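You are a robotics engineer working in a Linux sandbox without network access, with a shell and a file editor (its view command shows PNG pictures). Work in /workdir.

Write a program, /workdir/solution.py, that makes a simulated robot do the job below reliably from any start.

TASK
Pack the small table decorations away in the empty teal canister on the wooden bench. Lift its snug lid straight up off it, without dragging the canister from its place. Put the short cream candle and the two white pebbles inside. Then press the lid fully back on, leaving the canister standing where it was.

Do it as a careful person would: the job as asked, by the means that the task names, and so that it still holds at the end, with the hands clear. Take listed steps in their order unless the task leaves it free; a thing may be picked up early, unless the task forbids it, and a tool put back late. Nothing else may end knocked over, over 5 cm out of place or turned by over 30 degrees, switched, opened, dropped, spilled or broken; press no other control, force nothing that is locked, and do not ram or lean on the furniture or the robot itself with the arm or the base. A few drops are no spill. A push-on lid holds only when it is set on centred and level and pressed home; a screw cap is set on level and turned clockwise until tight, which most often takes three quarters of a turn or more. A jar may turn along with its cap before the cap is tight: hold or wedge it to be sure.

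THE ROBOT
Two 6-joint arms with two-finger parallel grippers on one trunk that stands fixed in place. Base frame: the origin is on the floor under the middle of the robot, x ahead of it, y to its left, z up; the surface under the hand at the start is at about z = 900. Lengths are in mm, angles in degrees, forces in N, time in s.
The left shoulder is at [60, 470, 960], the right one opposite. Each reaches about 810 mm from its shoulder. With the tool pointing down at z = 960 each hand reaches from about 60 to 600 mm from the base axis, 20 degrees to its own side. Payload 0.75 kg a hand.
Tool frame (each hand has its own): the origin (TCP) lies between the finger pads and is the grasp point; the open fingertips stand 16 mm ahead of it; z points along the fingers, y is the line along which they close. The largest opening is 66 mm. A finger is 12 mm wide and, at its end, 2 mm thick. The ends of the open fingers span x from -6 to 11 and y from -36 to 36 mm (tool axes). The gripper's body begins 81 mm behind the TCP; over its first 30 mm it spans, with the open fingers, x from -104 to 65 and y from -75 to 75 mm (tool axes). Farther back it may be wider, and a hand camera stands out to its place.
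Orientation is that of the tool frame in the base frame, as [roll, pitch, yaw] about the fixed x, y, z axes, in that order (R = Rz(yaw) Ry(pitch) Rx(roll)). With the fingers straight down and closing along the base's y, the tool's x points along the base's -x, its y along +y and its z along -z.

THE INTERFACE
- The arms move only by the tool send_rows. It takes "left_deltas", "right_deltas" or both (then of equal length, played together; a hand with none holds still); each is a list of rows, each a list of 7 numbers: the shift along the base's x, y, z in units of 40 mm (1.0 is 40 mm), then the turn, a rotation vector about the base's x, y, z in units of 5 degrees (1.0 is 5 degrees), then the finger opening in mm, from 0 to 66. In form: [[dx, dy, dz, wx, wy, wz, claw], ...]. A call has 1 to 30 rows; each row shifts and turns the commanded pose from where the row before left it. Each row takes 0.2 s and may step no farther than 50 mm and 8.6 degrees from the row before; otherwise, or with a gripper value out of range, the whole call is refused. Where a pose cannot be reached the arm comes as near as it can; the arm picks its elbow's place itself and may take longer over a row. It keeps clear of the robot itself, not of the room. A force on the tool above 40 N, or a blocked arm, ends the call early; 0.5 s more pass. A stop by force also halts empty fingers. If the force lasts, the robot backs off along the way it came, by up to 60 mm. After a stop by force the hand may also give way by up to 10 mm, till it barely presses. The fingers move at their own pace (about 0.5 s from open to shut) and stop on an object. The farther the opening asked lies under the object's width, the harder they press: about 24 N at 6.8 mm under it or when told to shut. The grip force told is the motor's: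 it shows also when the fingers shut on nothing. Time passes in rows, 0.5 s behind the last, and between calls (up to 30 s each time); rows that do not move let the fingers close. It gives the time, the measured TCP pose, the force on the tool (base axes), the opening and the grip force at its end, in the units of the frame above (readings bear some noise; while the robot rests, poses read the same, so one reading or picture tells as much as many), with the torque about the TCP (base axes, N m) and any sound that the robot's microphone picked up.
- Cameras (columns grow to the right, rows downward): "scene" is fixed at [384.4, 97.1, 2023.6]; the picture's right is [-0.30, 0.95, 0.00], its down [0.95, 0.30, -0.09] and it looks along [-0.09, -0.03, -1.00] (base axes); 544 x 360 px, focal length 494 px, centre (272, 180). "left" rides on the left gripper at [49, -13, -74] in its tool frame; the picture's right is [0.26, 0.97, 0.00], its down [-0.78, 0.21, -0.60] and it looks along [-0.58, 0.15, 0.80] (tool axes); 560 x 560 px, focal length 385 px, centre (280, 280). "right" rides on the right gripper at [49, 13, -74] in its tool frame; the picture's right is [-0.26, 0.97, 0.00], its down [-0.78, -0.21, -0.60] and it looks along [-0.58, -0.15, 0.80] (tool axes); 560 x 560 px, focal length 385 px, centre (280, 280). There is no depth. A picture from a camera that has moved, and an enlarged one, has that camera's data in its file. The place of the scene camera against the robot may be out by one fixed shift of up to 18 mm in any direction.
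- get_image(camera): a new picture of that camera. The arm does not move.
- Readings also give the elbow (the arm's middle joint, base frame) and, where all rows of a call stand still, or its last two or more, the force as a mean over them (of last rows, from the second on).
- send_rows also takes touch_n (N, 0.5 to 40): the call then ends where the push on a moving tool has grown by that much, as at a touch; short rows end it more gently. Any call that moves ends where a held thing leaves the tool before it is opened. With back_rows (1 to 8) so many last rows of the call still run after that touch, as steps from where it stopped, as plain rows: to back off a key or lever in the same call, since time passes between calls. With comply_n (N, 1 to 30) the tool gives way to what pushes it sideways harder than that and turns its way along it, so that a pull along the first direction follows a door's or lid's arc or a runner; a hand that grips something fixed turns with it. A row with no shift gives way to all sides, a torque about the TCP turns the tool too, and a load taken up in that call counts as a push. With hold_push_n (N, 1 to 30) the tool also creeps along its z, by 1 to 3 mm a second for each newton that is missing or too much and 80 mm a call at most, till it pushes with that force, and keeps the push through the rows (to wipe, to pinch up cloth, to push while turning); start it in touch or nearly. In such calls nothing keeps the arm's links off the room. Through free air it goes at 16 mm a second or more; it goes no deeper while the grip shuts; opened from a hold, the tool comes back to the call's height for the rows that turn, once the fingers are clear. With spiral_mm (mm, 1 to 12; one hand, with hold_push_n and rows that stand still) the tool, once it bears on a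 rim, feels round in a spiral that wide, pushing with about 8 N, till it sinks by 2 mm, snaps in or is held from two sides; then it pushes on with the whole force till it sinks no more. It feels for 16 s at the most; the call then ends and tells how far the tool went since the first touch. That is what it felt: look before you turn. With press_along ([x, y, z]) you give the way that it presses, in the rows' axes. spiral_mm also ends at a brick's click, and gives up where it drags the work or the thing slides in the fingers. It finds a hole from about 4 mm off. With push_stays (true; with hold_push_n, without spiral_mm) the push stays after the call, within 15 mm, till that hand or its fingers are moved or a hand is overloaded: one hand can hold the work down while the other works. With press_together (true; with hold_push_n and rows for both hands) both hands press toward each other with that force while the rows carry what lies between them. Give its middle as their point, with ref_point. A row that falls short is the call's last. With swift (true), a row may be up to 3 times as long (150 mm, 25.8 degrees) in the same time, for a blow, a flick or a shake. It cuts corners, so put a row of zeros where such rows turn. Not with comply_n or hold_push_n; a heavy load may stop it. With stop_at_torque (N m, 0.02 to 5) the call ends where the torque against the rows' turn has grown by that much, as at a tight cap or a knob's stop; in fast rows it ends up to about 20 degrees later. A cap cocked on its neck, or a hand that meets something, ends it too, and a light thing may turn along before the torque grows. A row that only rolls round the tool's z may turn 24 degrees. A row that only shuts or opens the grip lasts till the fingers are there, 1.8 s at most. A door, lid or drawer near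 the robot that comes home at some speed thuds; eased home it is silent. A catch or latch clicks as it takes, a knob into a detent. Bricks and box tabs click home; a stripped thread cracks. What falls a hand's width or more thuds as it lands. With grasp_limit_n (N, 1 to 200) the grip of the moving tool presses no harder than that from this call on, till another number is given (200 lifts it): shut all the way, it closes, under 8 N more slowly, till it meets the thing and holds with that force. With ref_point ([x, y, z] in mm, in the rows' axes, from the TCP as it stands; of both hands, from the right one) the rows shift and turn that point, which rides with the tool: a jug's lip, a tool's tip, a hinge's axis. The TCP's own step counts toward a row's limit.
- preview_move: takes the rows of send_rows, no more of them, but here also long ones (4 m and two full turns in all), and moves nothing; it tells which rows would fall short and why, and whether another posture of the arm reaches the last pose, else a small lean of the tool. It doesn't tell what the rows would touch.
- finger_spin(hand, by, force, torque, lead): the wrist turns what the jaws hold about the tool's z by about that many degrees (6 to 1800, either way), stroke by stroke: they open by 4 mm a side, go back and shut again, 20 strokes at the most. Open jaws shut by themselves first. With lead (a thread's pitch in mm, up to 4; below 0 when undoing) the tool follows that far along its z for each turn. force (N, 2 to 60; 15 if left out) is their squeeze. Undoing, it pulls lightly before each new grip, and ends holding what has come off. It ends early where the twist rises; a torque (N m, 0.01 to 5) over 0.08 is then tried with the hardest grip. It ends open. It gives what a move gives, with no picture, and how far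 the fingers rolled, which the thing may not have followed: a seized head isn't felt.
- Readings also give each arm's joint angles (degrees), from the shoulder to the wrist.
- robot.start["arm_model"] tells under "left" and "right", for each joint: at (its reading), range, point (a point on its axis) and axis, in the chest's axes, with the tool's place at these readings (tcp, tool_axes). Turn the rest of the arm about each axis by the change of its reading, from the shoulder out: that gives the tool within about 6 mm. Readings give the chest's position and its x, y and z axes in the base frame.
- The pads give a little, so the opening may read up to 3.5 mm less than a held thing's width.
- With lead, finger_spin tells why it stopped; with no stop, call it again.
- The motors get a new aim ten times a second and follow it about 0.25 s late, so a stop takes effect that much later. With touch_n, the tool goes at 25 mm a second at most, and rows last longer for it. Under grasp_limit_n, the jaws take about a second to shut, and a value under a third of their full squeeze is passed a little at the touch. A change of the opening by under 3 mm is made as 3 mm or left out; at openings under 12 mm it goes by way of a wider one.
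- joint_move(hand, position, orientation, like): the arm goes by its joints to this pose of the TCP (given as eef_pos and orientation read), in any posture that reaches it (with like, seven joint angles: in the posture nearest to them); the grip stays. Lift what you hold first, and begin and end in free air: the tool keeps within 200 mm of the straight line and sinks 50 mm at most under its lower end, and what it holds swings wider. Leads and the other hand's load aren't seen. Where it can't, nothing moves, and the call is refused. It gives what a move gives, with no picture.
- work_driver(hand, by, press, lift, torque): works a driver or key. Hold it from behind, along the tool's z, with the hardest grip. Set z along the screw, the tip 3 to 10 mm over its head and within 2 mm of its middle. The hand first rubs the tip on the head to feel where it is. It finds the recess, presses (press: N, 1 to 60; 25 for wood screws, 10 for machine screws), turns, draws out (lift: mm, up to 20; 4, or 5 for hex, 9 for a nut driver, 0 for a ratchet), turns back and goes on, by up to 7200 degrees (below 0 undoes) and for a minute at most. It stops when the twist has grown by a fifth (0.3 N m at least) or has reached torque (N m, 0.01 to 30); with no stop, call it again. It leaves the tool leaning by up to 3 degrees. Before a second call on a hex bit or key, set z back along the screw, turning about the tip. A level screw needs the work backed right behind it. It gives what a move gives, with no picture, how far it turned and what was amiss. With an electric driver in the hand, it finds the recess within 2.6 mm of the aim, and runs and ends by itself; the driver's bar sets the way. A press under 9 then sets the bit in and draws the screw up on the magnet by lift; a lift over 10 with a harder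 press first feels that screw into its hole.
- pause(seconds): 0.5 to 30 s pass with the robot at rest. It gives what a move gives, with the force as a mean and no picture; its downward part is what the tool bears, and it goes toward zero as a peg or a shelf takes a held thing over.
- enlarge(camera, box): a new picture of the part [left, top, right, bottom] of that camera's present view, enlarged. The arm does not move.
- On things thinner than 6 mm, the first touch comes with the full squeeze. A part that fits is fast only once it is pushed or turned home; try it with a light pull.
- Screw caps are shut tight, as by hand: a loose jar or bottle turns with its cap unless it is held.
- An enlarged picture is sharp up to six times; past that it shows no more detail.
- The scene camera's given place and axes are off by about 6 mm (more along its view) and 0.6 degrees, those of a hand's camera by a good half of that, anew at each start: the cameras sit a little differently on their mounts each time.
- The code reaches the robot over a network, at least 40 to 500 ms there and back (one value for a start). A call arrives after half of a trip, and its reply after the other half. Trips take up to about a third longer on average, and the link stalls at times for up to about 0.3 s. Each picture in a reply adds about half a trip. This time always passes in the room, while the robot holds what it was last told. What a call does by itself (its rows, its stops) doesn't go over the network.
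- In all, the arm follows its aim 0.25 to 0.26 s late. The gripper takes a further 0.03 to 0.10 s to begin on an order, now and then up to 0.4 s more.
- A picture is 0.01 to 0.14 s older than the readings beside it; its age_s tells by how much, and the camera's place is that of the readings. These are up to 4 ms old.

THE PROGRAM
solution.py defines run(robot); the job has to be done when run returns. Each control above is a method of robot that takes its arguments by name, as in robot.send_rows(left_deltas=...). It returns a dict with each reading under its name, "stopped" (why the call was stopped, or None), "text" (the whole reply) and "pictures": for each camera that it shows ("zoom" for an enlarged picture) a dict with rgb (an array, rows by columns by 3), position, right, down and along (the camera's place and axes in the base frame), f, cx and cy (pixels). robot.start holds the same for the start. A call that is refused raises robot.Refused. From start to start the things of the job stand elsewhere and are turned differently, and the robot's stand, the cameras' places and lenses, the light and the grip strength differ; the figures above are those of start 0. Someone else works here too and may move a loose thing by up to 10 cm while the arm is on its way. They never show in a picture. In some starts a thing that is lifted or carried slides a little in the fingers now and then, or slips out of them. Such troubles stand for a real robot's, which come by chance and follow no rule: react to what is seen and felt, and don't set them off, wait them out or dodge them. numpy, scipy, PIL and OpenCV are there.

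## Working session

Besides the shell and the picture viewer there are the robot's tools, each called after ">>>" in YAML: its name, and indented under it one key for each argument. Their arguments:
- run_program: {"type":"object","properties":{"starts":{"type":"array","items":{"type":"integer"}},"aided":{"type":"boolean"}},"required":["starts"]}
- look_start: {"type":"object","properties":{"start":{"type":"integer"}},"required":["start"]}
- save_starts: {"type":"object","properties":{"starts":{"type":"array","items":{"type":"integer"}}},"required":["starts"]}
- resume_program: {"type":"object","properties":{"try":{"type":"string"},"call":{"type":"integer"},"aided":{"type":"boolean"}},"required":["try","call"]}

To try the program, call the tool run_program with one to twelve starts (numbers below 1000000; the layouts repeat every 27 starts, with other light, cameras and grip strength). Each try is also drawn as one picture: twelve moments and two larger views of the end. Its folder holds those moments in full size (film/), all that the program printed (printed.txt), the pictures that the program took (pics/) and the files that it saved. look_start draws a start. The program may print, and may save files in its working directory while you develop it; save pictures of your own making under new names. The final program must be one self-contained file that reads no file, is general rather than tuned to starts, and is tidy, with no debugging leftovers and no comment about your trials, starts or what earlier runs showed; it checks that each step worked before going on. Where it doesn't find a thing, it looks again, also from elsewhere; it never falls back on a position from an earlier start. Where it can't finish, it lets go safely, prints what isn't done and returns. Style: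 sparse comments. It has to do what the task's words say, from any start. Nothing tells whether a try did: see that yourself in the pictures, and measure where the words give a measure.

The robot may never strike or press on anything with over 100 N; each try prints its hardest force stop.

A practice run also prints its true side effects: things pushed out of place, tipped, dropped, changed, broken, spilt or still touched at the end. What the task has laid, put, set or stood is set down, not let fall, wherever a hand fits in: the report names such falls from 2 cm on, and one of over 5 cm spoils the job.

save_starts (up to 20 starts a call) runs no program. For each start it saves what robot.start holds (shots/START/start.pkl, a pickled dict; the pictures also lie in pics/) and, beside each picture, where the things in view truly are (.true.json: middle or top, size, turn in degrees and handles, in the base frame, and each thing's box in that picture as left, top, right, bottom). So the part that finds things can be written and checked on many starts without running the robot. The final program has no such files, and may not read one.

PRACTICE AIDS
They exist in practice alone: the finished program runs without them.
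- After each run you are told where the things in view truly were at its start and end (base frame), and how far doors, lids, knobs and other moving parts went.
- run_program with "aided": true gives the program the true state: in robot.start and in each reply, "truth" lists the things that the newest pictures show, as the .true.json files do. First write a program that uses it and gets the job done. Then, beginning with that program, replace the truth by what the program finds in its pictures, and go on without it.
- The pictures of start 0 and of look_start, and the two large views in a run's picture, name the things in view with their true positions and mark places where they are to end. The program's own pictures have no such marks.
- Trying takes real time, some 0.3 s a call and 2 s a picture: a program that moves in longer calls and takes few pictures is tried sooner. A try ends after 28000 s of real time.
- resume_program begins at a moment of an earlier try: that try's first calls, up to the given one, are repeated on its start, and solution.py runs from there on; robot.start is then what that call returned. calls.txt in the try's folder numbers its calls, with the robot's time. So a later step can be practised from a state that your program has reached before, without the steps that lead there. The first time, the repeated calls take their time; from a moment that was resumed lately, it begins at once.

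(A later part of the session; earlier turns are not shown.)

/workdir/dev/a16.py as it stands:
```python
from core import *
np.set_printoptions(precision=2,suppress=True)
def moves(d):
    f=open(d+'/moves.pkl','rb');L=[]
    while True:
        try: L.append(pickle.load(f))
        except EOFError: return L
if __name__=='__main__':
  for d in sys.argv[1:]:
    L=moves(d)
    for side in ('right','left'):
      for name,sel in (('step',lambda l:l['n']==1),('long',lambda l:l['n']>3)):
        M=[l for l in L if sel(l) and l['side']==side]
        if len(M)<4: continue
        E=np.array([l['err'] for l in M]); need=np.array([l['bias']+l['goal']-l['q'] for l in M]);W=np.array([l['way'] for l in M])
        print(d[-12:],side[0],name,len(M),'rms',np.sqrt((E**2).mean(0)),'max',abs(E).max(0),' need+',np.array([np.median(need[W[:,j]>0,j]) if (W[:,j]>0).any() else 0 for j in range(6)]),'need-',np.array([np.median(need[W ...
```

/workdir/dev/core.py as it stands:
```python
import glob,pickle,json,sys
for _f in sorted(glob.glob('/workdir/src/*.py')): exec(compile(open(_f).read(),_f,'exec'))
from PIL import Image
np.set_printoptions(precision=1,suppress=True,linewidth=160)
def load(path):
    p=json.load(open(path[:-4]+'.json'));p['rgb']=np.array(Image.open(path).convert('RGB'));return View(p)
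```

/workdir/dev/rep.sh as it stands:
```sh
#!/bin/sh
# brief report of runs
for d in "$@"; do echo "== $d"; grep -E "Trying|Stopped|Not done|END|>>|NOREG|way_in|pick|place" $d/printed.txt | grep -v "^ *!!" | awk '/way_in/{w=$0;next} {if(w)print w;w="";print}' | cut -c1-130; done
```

>>> run_program:
  starts: [6,9,8,17,14,7]

```text
start 6: the program ran to its end; ended at 403 s after 242 calls; force stops 0; side effects: none; picture: runs/020_start6/film.png
truly, at the start (base frame, mm): canister middle [362.0, -14.0, 967.0], turned 95.0 degrees; candle middle [433.0, 89.0, 934.0], turned -21.0 degrees; pebble middle [350.0, 101.0, 910.0], turned -129.0 degrees; pebble middle [271.0, 121.0, 911.0], turned 65.0 degrees; ramekin middle [590.0, -500.0, 923.0], turned -90.0 degrees; dip dish middle [580.0, 620.0, 915.0], turned -90.0 degrees; sponge middle [590.0, -630.0, 916.0]; fifth drink can ring pull middle [595.0, 752.0, 1014.0], turned to -0.0 degrees (shut 0.0, open 100.0); dinner plate middle [650.0, 420.0, 912.0], turned -90.0 degrees; drink can middle [590.0, 750.0, 958.0], turned -70.0 degrees
truly, at the end (base frame, mm): canister middle [362.0, -14.0, 967.0], turned 94.0 degrees; candle middle [359.0, 1.0, 926.0], turned -20.0 degrees; pebble middle [391.0, -20.0, 936.0], turned 23.0 degrees; pebble middle [391.0, -19.0, 915.0], turned 109.0 degrees; ramekin middle [590.0, -500.0, 923.0], turned -90.0 degrees; dip dish middle [580.0, 620.0, 915.0], turned -90.0 degrees; sponge middle [590.0, -630.0, 916.0]; dinner plate middle [650.0, 420.0, 912.0], turned -90.0 degrees
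truly, parts that move: fifth drink can ring pull turns from 0 (shut) to 100 (open) degrees: -0 at the start, -0 to -0 on the way, -0 at the end
lid [ 368.2 -214.   900. ] m1.00 | canister [368.3 -22.6 900. ] m1.00 | pebble [355.4  93.6 910.5] m1.00 yaw51 sz[37.7 25.1]
 288.7   sight#21 left pebble [355.3  93.6 910.5] m0.80 yaw54 sz[39.9 26.1] d [-0.  0.  0.] reg[ 1.8 -0.8  0.5]
 291.3   sight#22 left pebble [355.1  93.  910.5] m0.69 yaw55 sz[39.1 26.4] d [-0.3 -0.6  0. ] reg[ 0.1  0.1 -0.2]
 300.6    lower to [356.4  94.5 921.2] off [-0.2 -0.2 -0.4] 946.4 942.2 935.8 934.2 930.0 926.1 920.9
 302.2 set_grip 0 -> 23.9 z920.1
 304.3 pick left pebble w23.9 c0.0 p[355.2  92.9 945.4] swing-80 lean25
 304.3 way_in c11.1 p[392.5 -27.9 995.4] swing43 lean32 item[26.5 -5.8 86. ]
 304.3 way_in c11.1 p[392.5 -27.9 995.4] swing43 lean32 item[26.5 -5.8 86. ]
 313.0   sight#23 left canister [367.2 -22.7 901.6] m0.98 d [-1.1 -0.2  1.6] reg[-1.2  0.1  0.5]
 313.0 way_in c11.3 p[391.4 -28.  997. ] swing43 lean32 item[26.5 -5.8 86. ]
 323.0    lower to [391.4 -28.  997. ] off [0.5 0.  0.9] 1015.8 1012.6 1003.8 997.9
 324.6 set_grip 31 -> 31.0 z997.9
 326.1 set_grip 12 -> 12.0 z997.3
 337.9 survey lid [ 368.1 -214.   900. ] m1.00 | canister [368.3 -22.6 900. ] m1.00
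 344.6   sight#24 right canister [367.3 -23.  902.5] m1.00 d [-0.9 -0.5  2.5] reg[-0.1 -0.  -0. ]
 346.6   sight#25 right canister [367.2 -22.9 902.7] m1.00 d [-0.1  0.1  0.2] reg[-0.1 -0.  -0.1]
 351.1   sight#26 right lid [ 368.4 -212.4  898.9] m0.96 d [ 0.3  1.6 -1.1] reg[ 0.2 -0.4  0.4]
 353.6   sight#27 right lid [ 368.  -214.   899.7] m0.96 d [-0.4 -1.6  0.8] reg[0.2 0.2 0. ]
 362.3    lower to [ 367.3 -214.9  949.6] off [-0.5  0.5 -0.2] 974.3 970.0 965.6 962.1 957.3 953.4 949.3
 363.8 set_grip 0 -> 19.8 z948.4
 368.5 pick right lid w19.8 c0.0 p[ 367.1 -215.   990.9] swing10 lean20
 373.6   held#28 lid [ 365.4  -22.6 1056.9] m0.92 dhold [-0.5 -0.4  0.4] tilt [-0.   0.2  0. ]  reg[-0.  -0.1 -0.1]
 383.5    lower to [ 366.4  -24.1 1077.7] off [ 0.9  1.3 -4.6] 1098.6 1095.6 1094.1 1087.2 1087.2 1086.3 1081.7 1073.1
 384.4    >> ['heard: snap']  p [ 367.3  -23.4 1072.1] w 19.8
 384.4    push 2 moved [-0.  -0.6 -1. ] lid z 1023.0887504089364
 386.4 set_grip 36 -> 35.7 z1072.1
 387.3    push 4 moved [-0.4 -0.9 -4.2] lid z 
 388.2    push 6 moved [-0.4 -0.9 -4.4] lid z 
 389.2    push 8 moved [-0.3 -0.9 -4.4] lid z 
 390.1    push 10 moved [-0.4 -1.  -4.5] lid z 
 393.4 set_grip 66 -> 65.7 z1069.3
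 395.6   sight#29 right lid [ 367.6  -22.3 1022.8] m0.95 d [-0.3  0.3 -0.2] reg[-0.  -0.1 -0.1]
The decorations are packed and the lid is on.
END t 403.3 cpu 44

start 9: the program ran to its end; ended at 529 s after 333 calls; force stops 0; side effects: none; picture: runs/020_start9/film.png
truly, at the start (base frame, mm): candle middle [586.0, 216.0, 934.0], turned -89.0 degrees; pebble middle [457.0, 81.0, 910.0], turned 156.0 degrees; pebble middle [538.0, 61.0, 911.0], turned -82.0 degrees; lid middle [489.0, -142.0, 1043.0], turned -71.0 degrees
truly, at the end (base frame, mm): canister middle [488.0, -141.0, 967.0], turned -71.0 degrees; candle middle [475.0, -150.0, 926.0], turned 61.0 degrees; pebble middle [506.0, -111.0, 916.0], turned 157.0 degrees; pebble middle [473.0, -113.0, 919.0], turned -20.0 degrees; lid middle [488.0, -141.0, 1043.0], turned -62.0 degrees
0 lean25
 408.2    lower to [406.1 -17.9 918.4] off [0.4 0.  1.5] 932.5 932.0 928.1 923.6 922.7 919.9 919.8 919.7 919.8 919.9
 410.6 set_grip 47 -> 46.9 z919.8
 426.7   sight#26 right pebble [407.2 -17.5 910.4] m0.98 yaw90 sz[38.4 30.5] d [0.  2.5 0. ] reg[-0.   0.   0.1]
 430.7   sight#27 right pebble [407.  -17.3 910.4] m1.00 yaw90 sz[39.3 30.6] d [-0.2  0.2  0. ] reg[0.  0.  0.1]
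 438.3    lower to [407.  -16.5 921.3] off [ 0.2 -0.4  0.9] 953.9 944.2 941.0 933.9 929.1 922.8 922.1
 439.7 set_grip 0 -> 28.1 z922.0
 441.8 pick right pebble w28.1 c0.0 p[407.1 -16.  944. ] swing40 lean12
 441.8 way_in c12.4 p[ 483.6 -128.6 1005.1] swing58 lean24 item[-3.3 24.1 93.7]
 447.3   sight#28 right canister [ 486.4 -152.3  902.8] m0.91 d [-0.2 -1.7  2.8] reg[-0.   0.1 -0.1]
 447.3 way_in c12.5 p[ 489.9 -125.2 1008.4] swing43 lean32 item[ 4.  30.7 94.5]
 458.1    lower to [ 489.9 -125.2 1008.4] off [-0.2  0.  -2.4] 1031.3 1026.6 1021.3 1017.0 1012.9 1006.0
 459.9 set_grip 34 -> 34.4 z1005.7
 461.3 set_grip 15 -> 15.3 z1005.3
 470.7 survey lid [ 486.  -342.1  900. ] m0.89 | canister [ 486.6 -150.7  900. ] m0.79
 476.2   sight#29 right canister [ 486.5 -152.3  902.8] m1.00 d [-0.  -1.6  2.8] reg[-0.1  0.   0. ]
 478.0   sight#30 right canister [ 486.6 -152.3  902.7] m1.00 d [ 0.  -0.  -0.1] reg[-0.  0.  0.]
 483.2   sight#31 right lid [ 485.8 -342.1  899.9] m0.96 d [-0.2  0.  -0.1] reg[-0.1  0.  -0.1]
 485.7   sight#32 right lid [ 485.2 -342.1  900.5] m0.95 d [-0.6 -0.   0.5] reg[ 0.  -0.  -0.1]
 493.6    lower to [ 484.1 -342.3  950.3] off [-0.1  0.   0.5] 976.9 969.2 966.1 962.6 959.0 955.5 950.8
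 495.1 set_grip 0 -> 19.9 z950.6
 499.3 pick right lid w19.9 c0.0 p[ 486.9 -341.7  992.6] swing-10 lean20
 504.2   held#33 lid [ 490.1 -149.6 1056.7] m0.90 dhold [-0.6 -0.4  0.3] tilt [-0.2 -0.   0.1]  reg[-0.  0.  0.]
 513.0    lower to [ 485.6 -152.1 1079. ] off [ 0.3 -0.5  0. ] 1098.2 1095.3 1093.0 1089.2 1086.9 1084.8 1081.3 1079.0
 513.9    >> ['heard: snap']  p [ 484.2 -153.4 1074. ] w 19.9
 513.9    push 2 moved [-1.7 -0.8 -5. ] lid z 1023.7872949180481
 515.3 set_grip 36 -> 35.9 z1072.8
 516.1    push 4 moved [-1.7 -1.5 -9.7] lid z 
 516.9    push 6 moved [-1.8 -1.6 -9.8] lid z 
 517.7    push 8 moved [-1.7 -1.6 -9.9] lid z 
 518.5    push 10 moved [ -1.7  -1.7 -10. ] lid z 
 520.7 set_grip 66 -> 65.8 z1067.9
 522.7   sight#34 right lid [ 486.8 -151.8 1022.8] m0.95 d [ 2.1  2.  -1. ] reg[-0.  -0.   0.1]
The decorations are packed and the lid is on.
END t 529.2 cpu 60

start 8: the program ran to its end; ended at 352 s after 237 calls; force stops 0; side effects: none; picture: runs/020_start8/film.png
truly, at the start (base frame, mm): canister middle [399.0, -59.0, 967.0], turned -176.0 degrees; candle middle [435.0, 152.0, 934.0], turned -84.0 degrees; pebble middle [501.0, 88.0, 910.0], turned 25.0 degrees; pebble middle [420.0, 301.0, 911.0], turned -71.0 degrees; lid middle [399.0, -59.0, 1043.0], turned -176.0 degrees
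truly, at the end (base frame, mm): canister middle [399.0, -58.0, 967.0], turned -178.0 degrees; candle middle [407.0, -66.0, 938.0], turned -79.0 degrees; pebble middle [406.0, -22.0, 916.0], turned -18.0 degrees; pebble middle [380.0, -37.0, 915.0], turned -24.0 degrees; lid middle [399.0, -58.0, 1043.0], turned -167.0 degrees; ramekin middle [690.0, -500.0, 923.0], turned -90.0 degrees
swing60 lean25
 230.2    lower to [387.1 119.8 918.4] off [0.3 0.4 1.9] 937.2 934.1 930.5 925.9 922.5 920.0 920.3 920.0 920.1 920.3
 232.4 set_grip 42 -> 42.0 z920.6
 249.3   sight#15 right pebble [388.9 120.9 910.4] m1.00 yaw12 sz[41.1 26.8] d [0.3 0.5 0. ] reg[-0.1  0.1  0.1]
 251.6   sight#16 right pebble [389.6 121.2 910.4] m0.78 yaw13 sz[40.7 26.5] d [0.6 0.3 0. ] reg[0.  0.  0.1]
 259.4    lower to [385.1 119.5 920.2] off [-0.3 -0.3  0.9] 941.5 937.5 934.3 931.4 927.8 923.8 921.1
 260.8 set_grip 0 -> 24.4 z920.9
 262.9 pick right pebble w24.4 c0.0 p[386.3 120.2 944.4] swing-40 lean42
 262.9 way_in c11.7 p[378.1 -14.3 997.1] swing58 lean32 item[-10.7  26.6  86.1]
 269.2   sight#17 right canister [389.6 -38.5 901.9] m0.92 d [1.5 0.6 1.9] reg[-0. -0.  0.]
 269.2 way_in c11.9 p[386.4 -12.  999. ] swing43 lean32 item[-3.4 28.5 86.1]
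 279.1    lower to [386.4 -12.  999. ] off [ 0.7 -0.2 -1.5] 1016.3 1012.1 1008.3 1003.7 997.5
 280.5 set_grip 31 -> 31.3 z997.8
 281.9 set_grip 12 -> 12.2 z996.9
 291.9 survey lid [ 449.3 -230.9  900. ] m0.99 | canister [388.  -37.7 900. ] m0.59
 298.5   sight#18 right canister [388.6 -37.8 903.2] m1.00 d [ 0.7 -0.1  3.2] reg[-0.  -0.   0.1]
 300.3   sight#19 right canister [388.8 -37.5 902.9] m1.00 d [ 0.1  0.3 -0.3] reg[ 0.  -0.   0.1]
 305.1   sight#20 right lid [ 450.1 -230.6  898.7] m0.94 d [ 0.8  0.3 -1.3] reg[-0.  -0.  -0.1]
 307.3   sight#21 right lid [ 449.2 -231.   899.1] m0.96 d [-0.9 -0.5  0.4] reg[0.2 0.2 0.2]
 315.1    lower to [ 448.2 -231.4  949. ] off [0.5 0.5 0.7] 975.2 970.4 965.2 962.5 958.5 953.2 949.7
 316.5 set_grip 0 -> 19.4 z948.7
 320.7 pick right lid w19.4 c0.0 p[ 447.  -231.1  990.7] swing-11 lean20
 326.0   held#22 lid [ 388.1  -37.  1059.2] m0.91 dhold [-0.7 -0.6 -0.4] tilt [-0.3  0.1  0.1]  reg[-0.1  0.   0.2]
 335.0    lower to [ 387.2  -38.2 1077.8] off [-0.8  1.1 -1.8] 1098.4 1094.9 1092.2 1091.0 1086.3 1085.9 1084.2 1076.0
 335.8    push 2 moved [-0.8 -0.2 -1.1] lid z 1025.9716287893766
 336.6    push 4 moved [-0.8 -0.4 -1.7] lid z 1025.3876264402131
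 337.5    >> ['heard: snap']  p [ 386.9  -38.8 1071.2] w 19.7
 337.5    push 6 moved [ 0.5 -1.7 -4.8] lid z 1022.3414861470188
 338.9 set_grip 36 -> 35.4 z1069.3
 339.8    push 8 moved [-2.8  0.3 -6.5] lid z 
 340.6    push 10 moved [-2.7  0.4 -6.7] lid z 
 342.8 set_grip 66 -> 66.1 z1070.2
 344.8   sight#23 right lid [ 390.3  -38.3 1023. ] m0.95 d [2.6 0.2 0.7] reg[-0.  -0.1  0. ]
The decorations are packed and the lid is on.
END t 352.0 cpu 38

start 17: the program ran to its end; ended at 268 s after 181 calls; force stops 0; side effects: none; picture: runs/020_start17/film.png
truly, at the start (base frame, mm): canister middle [320.0, -31.0, 967.0], turned 50.0 degrees; candle middle [362.0, 286.0, 934.0], turned -149.0 degrees; pebble middle [492.0, -22.0, 910.0], turned 63.0 degrees; pebble middle [327.0, 215.0, 911.0], turned -71.0 degrees; ramekin middle [590.0, -500.0, 923.0], turned -90.0 degrees; dip dish middle [580.0, 620.0, 915.0], turned -90.0 degrees; sponge middle [590.0, -630.0, 916.0]; dinner plate middle [650.0, 420.0, 912.0], turned -90.0 degrees
truly, at the end (base frame, mm): canister middle [320.0, -32.0, 967.0], turned 51.0 degrees; candle middle [312.0, -55.0, 938.0], turned 134.0 degrees; pebble middle [347.0, -35.0, 915.0], turned 10.0 degrees; ramekin middle [590.0, -500.0, 923.0], turned -90.0 degrees; dip dish middle [580.0, 620.0, 915.0], turned -90.0 degrees; sponge middle [590.0, -630.0, 916.0]; dinner plate middle [650.0, 420.0, 912.0], turned -90.0 degrees
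truly, parts that move: fifth drink can ring pull turns from 0 (shut) to 100 (open) degrees: -0 at the start, -0 to -0 on the way, -0 at the end
2.0
 152.0 survey lid [ 355.8 -220.2  900. ] m1.00 | canister [317.2 -30.2 900. ] m0.65 | pebble [490.1 -20.3 910.5] m1.00 yaw60 sz[37.4 25.8]
 162.1   sight#11 right pebble [490.1 -19.9 910.5] m1.00 yaw60 sz[40.6 26.4] d [0.1 0.4 0. ] reg[ 0.   0.  -0.4]
 165.4   sight#12 right pebble [490.6 -19.8 910.5] m1.00 yaw60 sz[40.7 26.6] d [0.4 0.2 0. ] reg[-0.3 -0.1 -0.7]
 175.6    lower to [489.8 -20.6 921.4] off [ 1.3  0.8 -0.2] 949.8 948.4 952.0 945.1 944.0 938.0 933.2 923.1 921.1
 177.0 set_grip 0 -> 26.1 z921.2
 179.1 pick right pebble w26.1 c0.0 p[491.4 -21.  946. ] swing0 lean21
 179.1 way_in c11.3 p[ 329.7   -9.5 1000.8] swing0 lean28 item[12.5 20.9 90.1]
 185.0   sight#13 right canister [315.6 -28.6 902.1] m0.98 d [-1.6  1.6  2.1] reg[ 0.  -0.4 -0.5]
 185.0 way_in c11.5 p[ 328.    -7.8 1002.9] swing0 lean28 item[12.4 20.9 90.1]
 195.0    lower to [ 328.    -7.8 1002.9] off [-0.3  0.1 -1. ] 1017.7 1013.7 1010.7 1007.2 1001.9
 196.4 set_grip 33 -> 33.0 z1000.2
 197.8 set_grip 14 -> 13.9 z999.8
 208.7 survey lid [ 355.8 -220.2  900. ] m1.00 | canister [317.2 -30.2 900. ] m0.66
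 215.8   sight#14 right canister [315.8 -29.  902.2] m0.98 d [-1.4  1.2  2.2] reg[-0.2  0.2  0.1]
 217.6   sight#15 right canister [315.6 -28.7 902.3] m0.94 d [-0.2  0.3  0.1] reg[ 0.1 -0.1  0. ]
 221.8   sight#16 right lid [ 356.3 -218.   898.4] m0.96 d [ 0.5  2.2 -1.6] reg[ 0.1 -0.4 -0. ]
 224.0   sight#17 right lid [ 355.9 -219.4  899.2] m0.97 d [-0.3 -1.5  0.8] reg[ 0.1  0.1 -0. ]
 231.6    lower to [ 355.8 -219.5  949.1] off [ 0.1  0.3 -0.1] 976.1 971.6 966.8 962.4 958.4 953.5 949.0
 233.0 set_grip 0 -> 20.0 z948.2
 237.3 pick right lid w20.0 c0.0 p[ 355.2 -218.9  991.2] swing0 lean15
 242.2   held#18 lid [ 318.3  -29.  1057.3] m0.93 dhold [-0.3 -1.6  1.3] tilt [ 1.5 -0.  -0.4]  reg[-0.1 -0.  -0. ]
 250.8    lower to [ 315.3  -28.9 1078.6] off [-0.3  0.6  0.5] 1098.5 1097.6 1091.7 1089.2 1086.5 1083.8 1079.8 1079.1
 251.6    push 2 moved [-0.6 -1.2 -2.6] lid z 1026.1226276390794
 252.5    >> ['heard: snap']  p [ 314.9  -29.3 1073.4] w 19.7
 252.5    push 4 moved [-0.2 -1.  -5.7] lid z 1023.0888699944704
 253.9 set_grip 36 -> 35.7 z1070.2
 254.7    push 6 moved [ -1.2  -2.6 -10.1] lid z 
 255.5    push 8 moved [ -1.1  -2.6 -10.2] lid z 
 256.3    push 10 moved [ -1.1  -2.6 -10.3] lid z 
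 259.4 set_grip 66 -> 65.7 z1071.5
 261.6   sight#19 right lid [ 316.   -28.4 1022.1] m0.95 d [ 1.2  1.3 -1. ] reg[ 0.1 -0.   0.1]
The decorations are packed and the lid is on.
END t 268.0 cpu 33

start 14: the program ran to its end; ended at 391 s after 238 calls; force stops 0; side effects: none; picture: runs/020_start14/film.png
truly, at the start (base frame, mm): canister middle [325.0, -114.0, 967.0], turned -150.0 degrees; candle middle [450.0, 152.0, 934.0], turned 105.0 degrees; pebble middle [381.0, 108.0, 910.0], turned -117.0 degrees; pebble middle [318.0, 94.0, 911.0], turned -1.0 degrees; fifth drink can ring pull middle [595.0, 652.0, 1014.0], turned to -0.0 degrees (shut 0.0, open 100.0); dip dish middle [580.0, 520.0, 915.0], turned -90.0 degrees; lid middle [325.0, -114.0, 1043.0], turned -150.0 degrees; drink can middle [590.0, 650.0, 958.0], turned -70.0 degrees; ramekin middle [590.0, -600.0, 923.0], turned -90.0 degrees
truly, at the end (base frame, mm): canister middle [324.0, -115.0, 967.0], turned -150.0 degrees; pebble middle [340.0, -80.0, 917.0], turned -23.0 degrees; lid middle [324.0, -115.0, 1043.0], turned -160.0 degrees; dip dish middle [580.0, 520.0, 915.0], turned -90.0 degrees; ramekin middle [590.0, -600.0, 923.0], turned -90.0 degrees; dinner plate middle [650.0, 320.0, 912.0], turned -90.0 degrees
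truly, parts that move: fifth drink can ring pull turns from 0 (shut) to 100 (open) degrees: -0 at the start, -0 to -0 on the way, -0 at the end
7.4  61.8 919. ] off [-0.2 -1.2  1.6] 940.3 936.7 933.1 929.9 926.3 921.4 920.6 920.5 920.4 920.6 920.7
 263.2 set_grip 42 -> 42.1 z921.1
 280.0   sight#17 right pebble [328.8  60.6 910.4] m1.00 yaw96 sz[39.7 26.2] d [1.2 1.7 0. ] reg[-0.1 -0.1  0.1]
 282.5   sight#18 right pebble [328.5  60.3 910.4] m1.00 yaw97 sz[39.5 26.2] d [-0.3 -0.3  0. ] reg[-0.  -0.1  0.3]
 292.7    lower to [328.4  61.1 921.3] off [-0.4 -0.3 -0.3] 945.1 943.2 936.3 936.0 931.6 926.1 920.9
 294.2 set_grip 0 -> 24.7 z920.3
 296.4 pick right pebble w24.7 c0.0 p[327.4  61.  945.3] swing30 lean11
 296.4 way_in c11.0 p[324.5 -81.  995.4] swing43 lean32 item[-3.7 27.6 85.9]
 302.6   sight#19 right canister [ 327.7 -105.5  902.3] m0.95 d [-0.   0.   2.3] reg[ 0.2  0.7 -0.4]
 302.6 way_in c11.3 p[324.4 -80.9 997.6] swing43 lean32 item[-3.7 27.6 85.9]
 313.6    lower to [324.4 -80.9 997.6] off [-0.3 -0.2  0.1] 1017.0 1012.2 1006.9 1001.7 997.8
 316.1 set_grip 32 -> 31.5 z997.7
 317.6 set_grip 13 -> 12.4 z997.6
 327.4 survey lid [ 347.  -294.2  900. ] m0.98 | canister [ 327.  -105.9  900. ] m0.95
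 333.1   sight#20 right canister [ 327.1 -105.6  903. ] m1.00 d [0.1 0.3 3. ] reg[-0.1 -0.   0. ]
 335.4   sight#21 right canister [ 327.  -105.3  903. ] m1.00 d [-0.2  0.2  0. ] reg[-0.  0. -0.]
 339.9   sight#22 right lid [ 347.  -293.7  898.9] m1.00 d [-0.   0.5 -1.1] reg[ 0.  -0.1  0.1]
 342.8   sight#23 right lid [ 347.1 -294.6  899.9] m1.00 d [ 0.1 -1.   0.9] reg[ 0.1  0.1 -0.1]
 352.1    lower to [ 349.1 -292.9  949.5] off [-0.5  0.3 -0.2] 977.9 971.1 967.8 963.7 958.9 954.7 949.3
 353.6 set_grip 0 -> 19.6 z948.9
 358.4 pick right lid w19.6 c0.0 p[ 348.7 -292.8  990.4] swing10 lean-0
 363.4   held#24 lid [ 327.9 -107.5 1060.8] m1.00 dhold [-0.3 -0.5 -0.2] tilt [ 0.3 -0.4  0. ]  reg[-0.1 -0.1  0.1]
 373.6    lower to [ 328.3 -103.3 1077.9] off [ 0.5 -0.4  0.2] 1097.9 1095.9 1093.8 1089.0 1086.3 1085.1 1080.0 1078.1
 374.7    push 2 moved [-0.8 -0.2 -2.8] lid z 1026.4825087705124
 375.7    push 4 moved [-0.4  0.5 -5.6] lid z 1023.6374215352066
 376.6    >> ['heard: snap']  p [ 328.6 -103.4 1071.5] w 19.6
 376.6    push 6 moved [-0.2  0.4 -6.5] lid z 1022.7221824749288
 378.2 set_grip 36 -> 35.6 z1067.4
 379.2    push 8 moved [ -0.4   0.6 -11.1] lid z 
 380.1    push 10 moved [ -0.4   0.6 -11.2] lid z 
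 383.1 set_grip 66 -> 65.5 z1067.6
 385.3   sight#25 right lid [ 327.4 -105.5 1022. ] m1.00 d [ 0.5  0.4 -0.7] reg[-0.1 -0.   0.1]
The decorations are packed and the lid is on.
END t 391.1 cpu 37

start 7: the program ran to its end; ended at 360 s after 240 calls; force stops 0; side effects: none; picture: runs/020_start7/film.png
truly, at the start (base frame, mm): canister middle [396.0, -60.0, 967.0], turned -116.0 degrees; candle middle [473.0, 378.0, 934.0], turned -32.0 degrees; pebble middle [512.0, 313.0, 910.0], turned -133.0 degrees; pebble middle [453.0, 155.0, 911.0], turned 66.0 degrees; ramekin middle [640.0, -450.0, 923.0], turned -90.0 degrees; sponge middle [640.0, -580.0, 916.0]; lid middle [396.0, -60.0, 1043.0], turned -116.0 degrees
truly, at the end (base frame, mm): canister middle [396.0, -58.0, 967.0], turned -115.0 degrees; pebble middle [382.0, -46.0, 915.0], turned 68.0 degrees; ramekin middle [640.0, -450.0, 923.0], turned -90.0 degrees; lid middle [396.0, -58.0, 1043.0], turned -107.0 degrees; sponge middle [640.0, -580.0, 916.0]
to [342.2 101.2 919.2] off [-0.1 -1.1  1.2] 938.0 935.8 933.2 930.9 925.9 922.8 920.6 920.5 920.5 920.3 920.4
 236.2 set_grip 48 -> 47.8 z920.6
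 252.0   sight#15 right pebble [342.5 102.  910.4] m1.00 yaw69 sz[39.7 30.5] d [0.5 2.9 0. ] reg[-0.1  0.1 -0.1]
 254.8   sight#16 right pebble [342.7 101.7 910.4] m1.00 yaw70 sz[39.3 30.8] d [ 0.2 -0.3  0. ] reg[-0.   0.  -0.2]
 263.8    lower to [342.4 100.6 921.2] off [ 0.2 -0.6 -1.2] 942.5 937.6 933.9 929.2 925.7 926.6 920.0
 265.2 set_grip 0 -> 28.2 z920.0
 267.5 pick right pebble w28.2 c0.0 p[341.1 101.3 946.3] swing10 lean22
 267.5 way_in c13.0 p[ 399.8  -28.3 1007.9] swing43 lean28 item[-2.6 29.3 98.6]
 273.7   sight#17 right canister [400.9 -54.8 901.9] m0.85 d [-1.3 -0.1  1.9] reg[ 0.1  0.  -0. ]
 273.7 way_in c13.2 p[ 398.5  -28.5 1009.8] swing43 lean28 item[-2.7 29.3 98.6]
 285.9    lower to [ 398.5  -28.5 1009.8] off [-0.7 -0.1 -0.5] 1027.0 1025.8 1024.9 1019.0 1012.1 1011.7 1011.6 1009.2
 288.2 set_grip 35 -> 35.2 z1009.1
 289.6 set_grip 16 -> 16.2 z1009.1
 300.2 survey lid [ 401.5 -246.2  900. ] m1.00 | canister [402.1 -53.6 900. ] m0.98
 306.5   sight#18 right canister [400.8 -54.2 902.4] m1.00 d [-1.3 -0.5  2.4] reg[ 0.   0.1 -0.1]
 308.3   sight#19 right canister [400.7 -53.9 902.2] m1.00 d [-0.1  0.3 -0.2] reg[ 0.  -0.  -0.1]
 313.6   sight#20 right lid [ 402.  -245.6  898.6] m0.96 d [ 0.6  0.6 -1.4] reg[0.1 0.1 0.1]
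 315.8   sight#21 right lid [ 401.7 -245.7  899.4] m0.96 d [-0.3 -0.1  0.8] reg[ 0.   0.  -0.1]
 323.5    lower to [ 400.6 -246.1  949.2] off [-0.3  1.3  0.4] 976.0 970.7 966.5 962.5 958.5 953.1 949.6
 324.9 set_grip 0 -> 19.7 z948.2
 329.2 pick right lid w19.7 c0.0 p[ 399.9 -244.8  990.2] swing-10 lean20
 334.1   held#22 lid [ 400.6  -54.2 1060.1] m0.89 dhold [-0.3  0.  -0.2] tilt [-0.3 -0.2  0.1]  reg[0.  0.1 0. ]
 342.8    lower to [ 399.6  -54.3 1076.7] off [ 0.1 -0.3 -2.2] 1097.2 1094.8 1090.9 1088.0 1086.7 1084.8 1077.7 1074.5
 343.6    push 2 moved [-0.1 -0.4 -1.9] lid z 1024.005560859051
 344.4    >> ['heard: snap']  p [ 399.9  -54.3 1071.1] w 19.7
 344.4    push 4 moved [ 0.2  0.2 -3.3] lid z 1022.5988261326921
 346.7 set_grip 36 -> 35.7 z1071.5
 347.5    push 6 moved [-0.3 -0.3 -5.5] lid z 
 348.3    push 8 moved [-0.3 -0.4 -5.6] lid z 
 349.1    push 10 moved [-0.3 -0.6 -5.6] lid z 
 351.4 set_grip 66 -> 65.8 z1070.3
 353.4   sight#23 right lid [ 401.5  -53.3 1022.5] m0.95 d [ 0.7  0.9 -0.1] reg[-0. -0. -0.]
The decorations are packed and the lid is on.
END t 360.2 cpu 39
```

```bash
cd /workdir; dev/rep.sh runs/020_start6 runs/020_start9 runs/020_start8 runs/020_start7; cd dev; python3 a16.py ../runs/020_start* | cut -c1-85
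```

```text
== runs/020_start6
  29.6    >> ['heard: pop']  p [ 367.8  -24.1 1085.5] w 19.6
  32.8 pick right lid w19.6 c0.0 p[ 366.3  -25.3 1115.6] swing0 lean21
  32.8 place c0.0 p[ 366.5 -214.5  949.8] swing-0 lean20
  77.2 pick left candle w42.4 c0.0 p[436.4  83.  988.7] swing-20 lean30
  77.2   held#6 candle [437.1  80.9 955.3] m0.99 dhold [ 0.  -0.2  0.9] tilt [-0.1 -2.   0. ]  NOREG
  77.2 way_in c7.5 p[ 358.5  -42.5 1022. ] swing-58 lean28 item[-10.8 -20.2  88.6]
Trying again: the canister is not where it was.
  83.5 place c1.7 p[421.7  85.4 963.4] swing-20 lean28
 135.0 pick left candle w42.4 c0.0 p[421.5  85.1 988.4] swing-20 lean30
 135.0   held#11 candle [422.3  83.1 956.1] m1.00 dhold [ 0.3 -0.   0.3] tilt [-0.3 -2.   0.2]  NOREG
 135.0 way_in c7.6 p[ 358.5  -42.5 1022. ] swing-58 lean28 item[-10.8 -20.6  89.6]
Trying again: the canister is not where it was.
 141.7 place c1.7 p[418.8  88.4 962.4] swing-20 lean28
 192.9 pick left candle w42.8 c0.0 p[414.7  89.7 987.7] swing-10 lean30
 192.9   held#16 candle [416.7  86.6 955.9] m0.99 dhold [ 0.1 -0.2  0.7] tilt [ 0.  -1.6 -0. ]  NOREG
 199.3 way_in c7.7 p[ 357.5  -43.2 1024.1] swing-58 lean28 item[-11.5 -21.7  90.1]
 251.6 pick right pebble w28.3 c0.0 p[276.5 113.9 947.1] swing-10 lean25
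 256.5 way_in c12.0 p[ 379.7   -4.5 1007.2] swing0 lean24 item[12.5 19.  94.1]
 304.3 pick left pebble w23.9 c0.0 p[355.2  92.9 945.4] swing-80 lean25
 313.0 way_in c11.3 p[391.4 -28.  997. ] swing43 lean32 item[26.5 -5.8 86. ]
 368.5 pick right lid w19.8 c0.0 p[ 367.1 -215.   990.9] swing10 lean20
 384.4    >> ['heard: snap']  p [ 367.3  -23.4 1072.1] w 19.8
END t 403.3 cpu 44
== runs/020_start9
  23.2    >> ['heard: pop']  p [ 486.4 -150.  1083.1] w 19.6
  26.1 pick right lid w19.6 c0.0 p[ 487.3 -152.  1112.5] swing0 lean21
  26.1 place c8.0 p[ 487.5 -342.   947.4] swing-0 lean20
  68.0 pick left candle w42.6 c0.0 p[581.1 212.2 985. ] swing10 lean29
  68.0 way_in cinf p[ 488.7 -149.2 1028.3] swing-90 lean0 item[13.8  8.9 99.4]
  68.0 place c0.4 p[445.2   1.4 961.8] swing-0 lean28
 112.9 pick right candle w42.6 c0.0 p[446.1  -2.  984.2] swing-21 lean25
 112.9 way_in c7.9 p[ 505.7 -158.8 1021.6] swing-58 lean24 item[20.7 -8.6 90.8]
 115.5    >> [] stopped in row 5 (right hand): the held thing left the tool; the commanded pose is now the measured one p [ 445.5 
Trying again: the candle slipped out of the fingers.
 163.0    >> [] stopped in row 7 (right hand): the held thing left the tool; the commanded pose is now the measured one p [451.8  
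Trying again: the candle slipped out of the fingers.
 208.6    >> [] stopped in row 7 (right hand): the held thing left the tool; the commanded pose is now the measured one p [453.6  
Trying again: the candle slipped out of the fingers.
 210.5    >> [] stopped in row 4 (right hand): the held thing left the tool; the commanded pose is now the measured one p [ 454.8 
Trying again: the right arm was stopped: stopped in row 4 (right hand): the held thing left the tool; the commanded pose is now th
 254.3 pick right candle w42.6 c0.0 p[448.1   4.4 988.4] swing-20 lean27
 260.3 way_in c8.0 p[ 505.2 -159.5 1024.6] swing-58 lean24 item[19.9 -8.4 87.8]
 302.7 pick left pebble w24.0 c0.0 p[454.9  74.9 947.6] swing20 lean25
 302.7 way_in cinf p[ 488.6 -149.  1028.3] swing-90 lean0 item[  6.5   4.4 117.7]
 302.7 place c1.6 p[406.1 -19.9 922. ] swing-40 lean25
 347.3 pick right pebble w24.1 c0.0 p[410.5 -21.3 947. ] swing30 lean11
 353.1 way_in c11.5 p[ 483.  -127.9  997.9] swing58 lean32 item[-3.9 29.  86.1]
 396.6 pick left pebble w29.1 c0.0 p[537.6  54.7 951.6] swing-30 lean25
 396.6 way_in cinf p[ 489.1 -149.  1028.3] swing-90 lean0 item[  4.1   2.8 119.2]
 396.6 place c1.5 p[406.1 -17.9 919.4] swing-20 lean25
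 441.8 pick right pebble w28.1 c0.0 p[407.1 -16.  944. ] swing40 lean12
 447.3 way_in c12.5 p[ 489.9 -125.2 1008.4] swing43 lean32 item[ 4.  30.7 94.5]
 499.3 pick right lid w19.9 c0.0 p[ 486.9 -341.7  992.6] swing-10 lean20
 513.9    >> ['heard: snap']  p [ 484.2 -153.4 1074. ] w 19.9
END t 529.2 cpu 60
== runs/020_start8
  24.5    >> ['heard: pop']  p [ 391.   -39.6 1086.4] w 19.7
  27.4 pick right lid w19.7 c0.0 p[ 389.7  -39.9 1112.3] swing0 lean18
  27.4 place c1.9 p[ 448.9 -230.5  948.3] swing0 lean15
  69.7 pick left candle w42.6 c0.0 p[426.1 176.5 989.8] swing-10 lean30
  75.8 way_in c12.2 p[ 394.6  -44.  1031.6] swing15 lean32 item[ 7.3 -6.6 95.5]
 117.7 pick left pebble w28.7 c0.0 p[414.4 325.3 946.9] swing-40 lean25
 117.7 way_in c19.8 p[ 395.8  -63.1 1018.3] swing-14 lean36 item[  8.3 -27.  108.6]
 117.7 place c12.5 p[386.6 119.5 920.6] swing60 lean25
 162.9 pick right pebble w28.1 c0.0 p[389.4 120.2 944.7] swing-40 lean42
 169.3 way_in c13.7 p[ 380.5  -15.  1009.6] swing58 lean28 item[-10.3  25.8  97.2]
 216.4 pick left pebble w24.1 c0.0 p[494.8 108.7 945.9] swing60 lean25
 216.4 way_in c18.5 p[ 395.6  -63.7 1003.7] swing-14 lean36 item[  8.4 -27.2  95. ]
 216.4 place c12.6 p[387.1 119.8 919.4] swing60 lean25
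 262.9 pick right pebble w24.4 c0.0 p[386.3 120.2 944.4] swing-40 lean42
 269.2 way_in c11.9 p[386.4 -12.  999. ] swing43 lean32 item[-3.4 28.5 86.1]
 320.7 pick right lid w19.4 c0.0 p[ 447.  -231.1  990.7] swing-11 lean20
 337.5    >> ['heard: snap']  p [ 386.9  -38.8 1071.2] w 19.7
END t 352.0 cpu 38
== runs/020_start7
  25.4    >> ['heard: pop']  p [ 400.5  -52.9 1081.8] w 19.0
  28.3 pick right lid w19.0 c0.0 p[ 401.7  -53.5 1114.3] swing0 lean18
  28.3 place c0.1 p[ 402.3 -244.9  946.8] swing-0 lean15
  68.1 pick left candle w42.9 c0.0 p[475.4 392.1 988.9] swing0 lean30
  77.2 way_in c12.8 p[ 404.2  -59.5 1031.4] swing0 lean32 item[ 6.  -8.8 97.7]
 122.0 pick left pebble w24.2 c0.0 p[518.2 324.1 946. ] swing60 lean25
 122.0 way_in c18.8 p[ 421.1  -72.  1003.7] swing14 lean36 item[ 21.6 -19.8  94.5]
 122.0 place c4.9 p[340.4  79.8 920. ] swing60 lean25
 168.1 pick right pebble w26.2 c0.0 p[343.6  80.5 947.5] swing-39 lean21
 174.1 way_in c12.4 p[ 398.6  -28.4 1004.1] swing43 lean32 item[-2.7 29.4 92.3]
 220.9 pick left pebble w29.8 c0.0 p[459.3 162.1 946.2] swing-60 lean25
 220.9 way_in c23.2 p[ 414.9  -74.6 1023.1] swing0 lean36 item[ 14.4 -22.6 113.6]
 220.9 place c4.5 p[342.2 101.2 920.2] swing-40 lean25
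 267.5 pick right pebble w28.2 c0.0 p[341.1 101.3 946.3] swing10 lean22
 273.7 way_in c13.2 p[ 398.5  -28.5 1009.8] swing43 lean28 item[-2.7 29.3 98.6]
 329.2 pick right lid w19.7 c0.0 p[ 399.9 -244.8  990.2] swing-10 lean20
 344.4    >> ['heard: snap']  p [ 399.9  -54.3 1071.1] w 19.7
END t 360.2 cpu 39
/020_start14 r step 68 rms [0.46 0.73 1.08] max [1.24 2.12 3.19]  need+ [-0.07 -0.34 
/020_start14 r long 45 rms [0.86 1.19 1.92] max [2.97 2.66 7.96]  need+ [-0.   -0.13 
/020_start14 l step 34 rms [0.53 0.81 1.13] max [1.3  1.81 2.61]  need+ [-0.08 -0.31 
/020_start14 l long 12 rms [1.15 1.31 1.7 ] max [3.02 2.81 3.63]  need+ [ 0.14 -0.2  
/020_start17 r step 42 rms [0.71 0.79 2.29] max [ 1.84  2.4  10.69]  need+ [ 0.12 -0.
/020_start17 r long 27 rms [1.01 1.38 3.24] max [ 2.36  2.94 13.93]  need+ [ 0.12 -0.
/020_start17 l step 27 rms [0.57 0.52 1.59] max [1.59 1.2  3.75]  need+ [-0.23 -0.31 
/020_start17 l long 17 rms [0.94 1.47 2.92] max [1.93 3.52 9.38]  need+ [-0.16  0.08 
s/020_start6 r step 39 rms [0.68 0.59 1.51] max [1.79 1.27 4.6 ]  need+ [ 0.06 -0.19 
s/020_start6 r long 26 rms [1.13 0.93 1.63] max [2.53 2.78 3.7 ]  need+ [ 0.02 -0.06 
s/020_start6 l step 58 rms [0.71 0.67 1.5 ] max [2.13 1.55 6.  ]  need+ [ 0.2  -0.2  
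s/020_start6 l long 32 rms [1.15 1.4  2.26] max [3.12 3.99 8.57]  need+ [ 0.11 -0.03 
s/020_start7 r step 57 rms [0.5  0.72 1.82] max [1.6  1.9  5.37]  need+ [-0.08 -0.59 
s/020_start7 r long 35 rms [1.02 1.31 2.22] max [2.63 4.05 4.91]  need+ [-0.06 -0.44 
s/020_start7 l step 47 rms [0.53 0.56 1.3 ] max [1.07 1.36 5.2 ]  need+ [-0.18 -0.19 
s/020_start7 l long 21 rms [0.84 1.16 1.85] max [1.39 2.47 4.89]  need+ [-0.08 -0.1  
s/020_start8 r step 54 rms [0.54 0.58 0.96] max [1.21 1.46 3.51]  need+ [-0.06  0.17 
s/020_start8 r long 35 rms [1.08 0.87 1.81] max [3.23 2.29 4.05]  need+ [-0.02  0.14 
s/020_start8 l step 43 rms [0.53 0.54 1.24] max [1.17 1.48 3.37]  need+ [-0.18 -0.25 
s/020_start8 l long 22 rms [0.88 0.91 2.64] max [2.19 1.83 9.14]  need+ [-0.09 -0.07 
s/020_start9 r step 92 rms [0.71 0.79 1.34] max [1.83 2.69 4.25]  need+ [ 0.5   0.92 
s/020_start9 r long 55 rms [1.59 1.36 4.07] max [ 3.51  3.48 17.33]  need+ [ 0.47  0.
s/020_start9 l step 46 rms [0.84 0.68 1.51] max [2.39 1.54 4.94]  need+ [ 0.11 -0.56 
s/020_start9 l long 24 rms [1.82 1.57 3.76] max [3.97 4.21 9.04]  need+ [ 0.31 -0.52 
```

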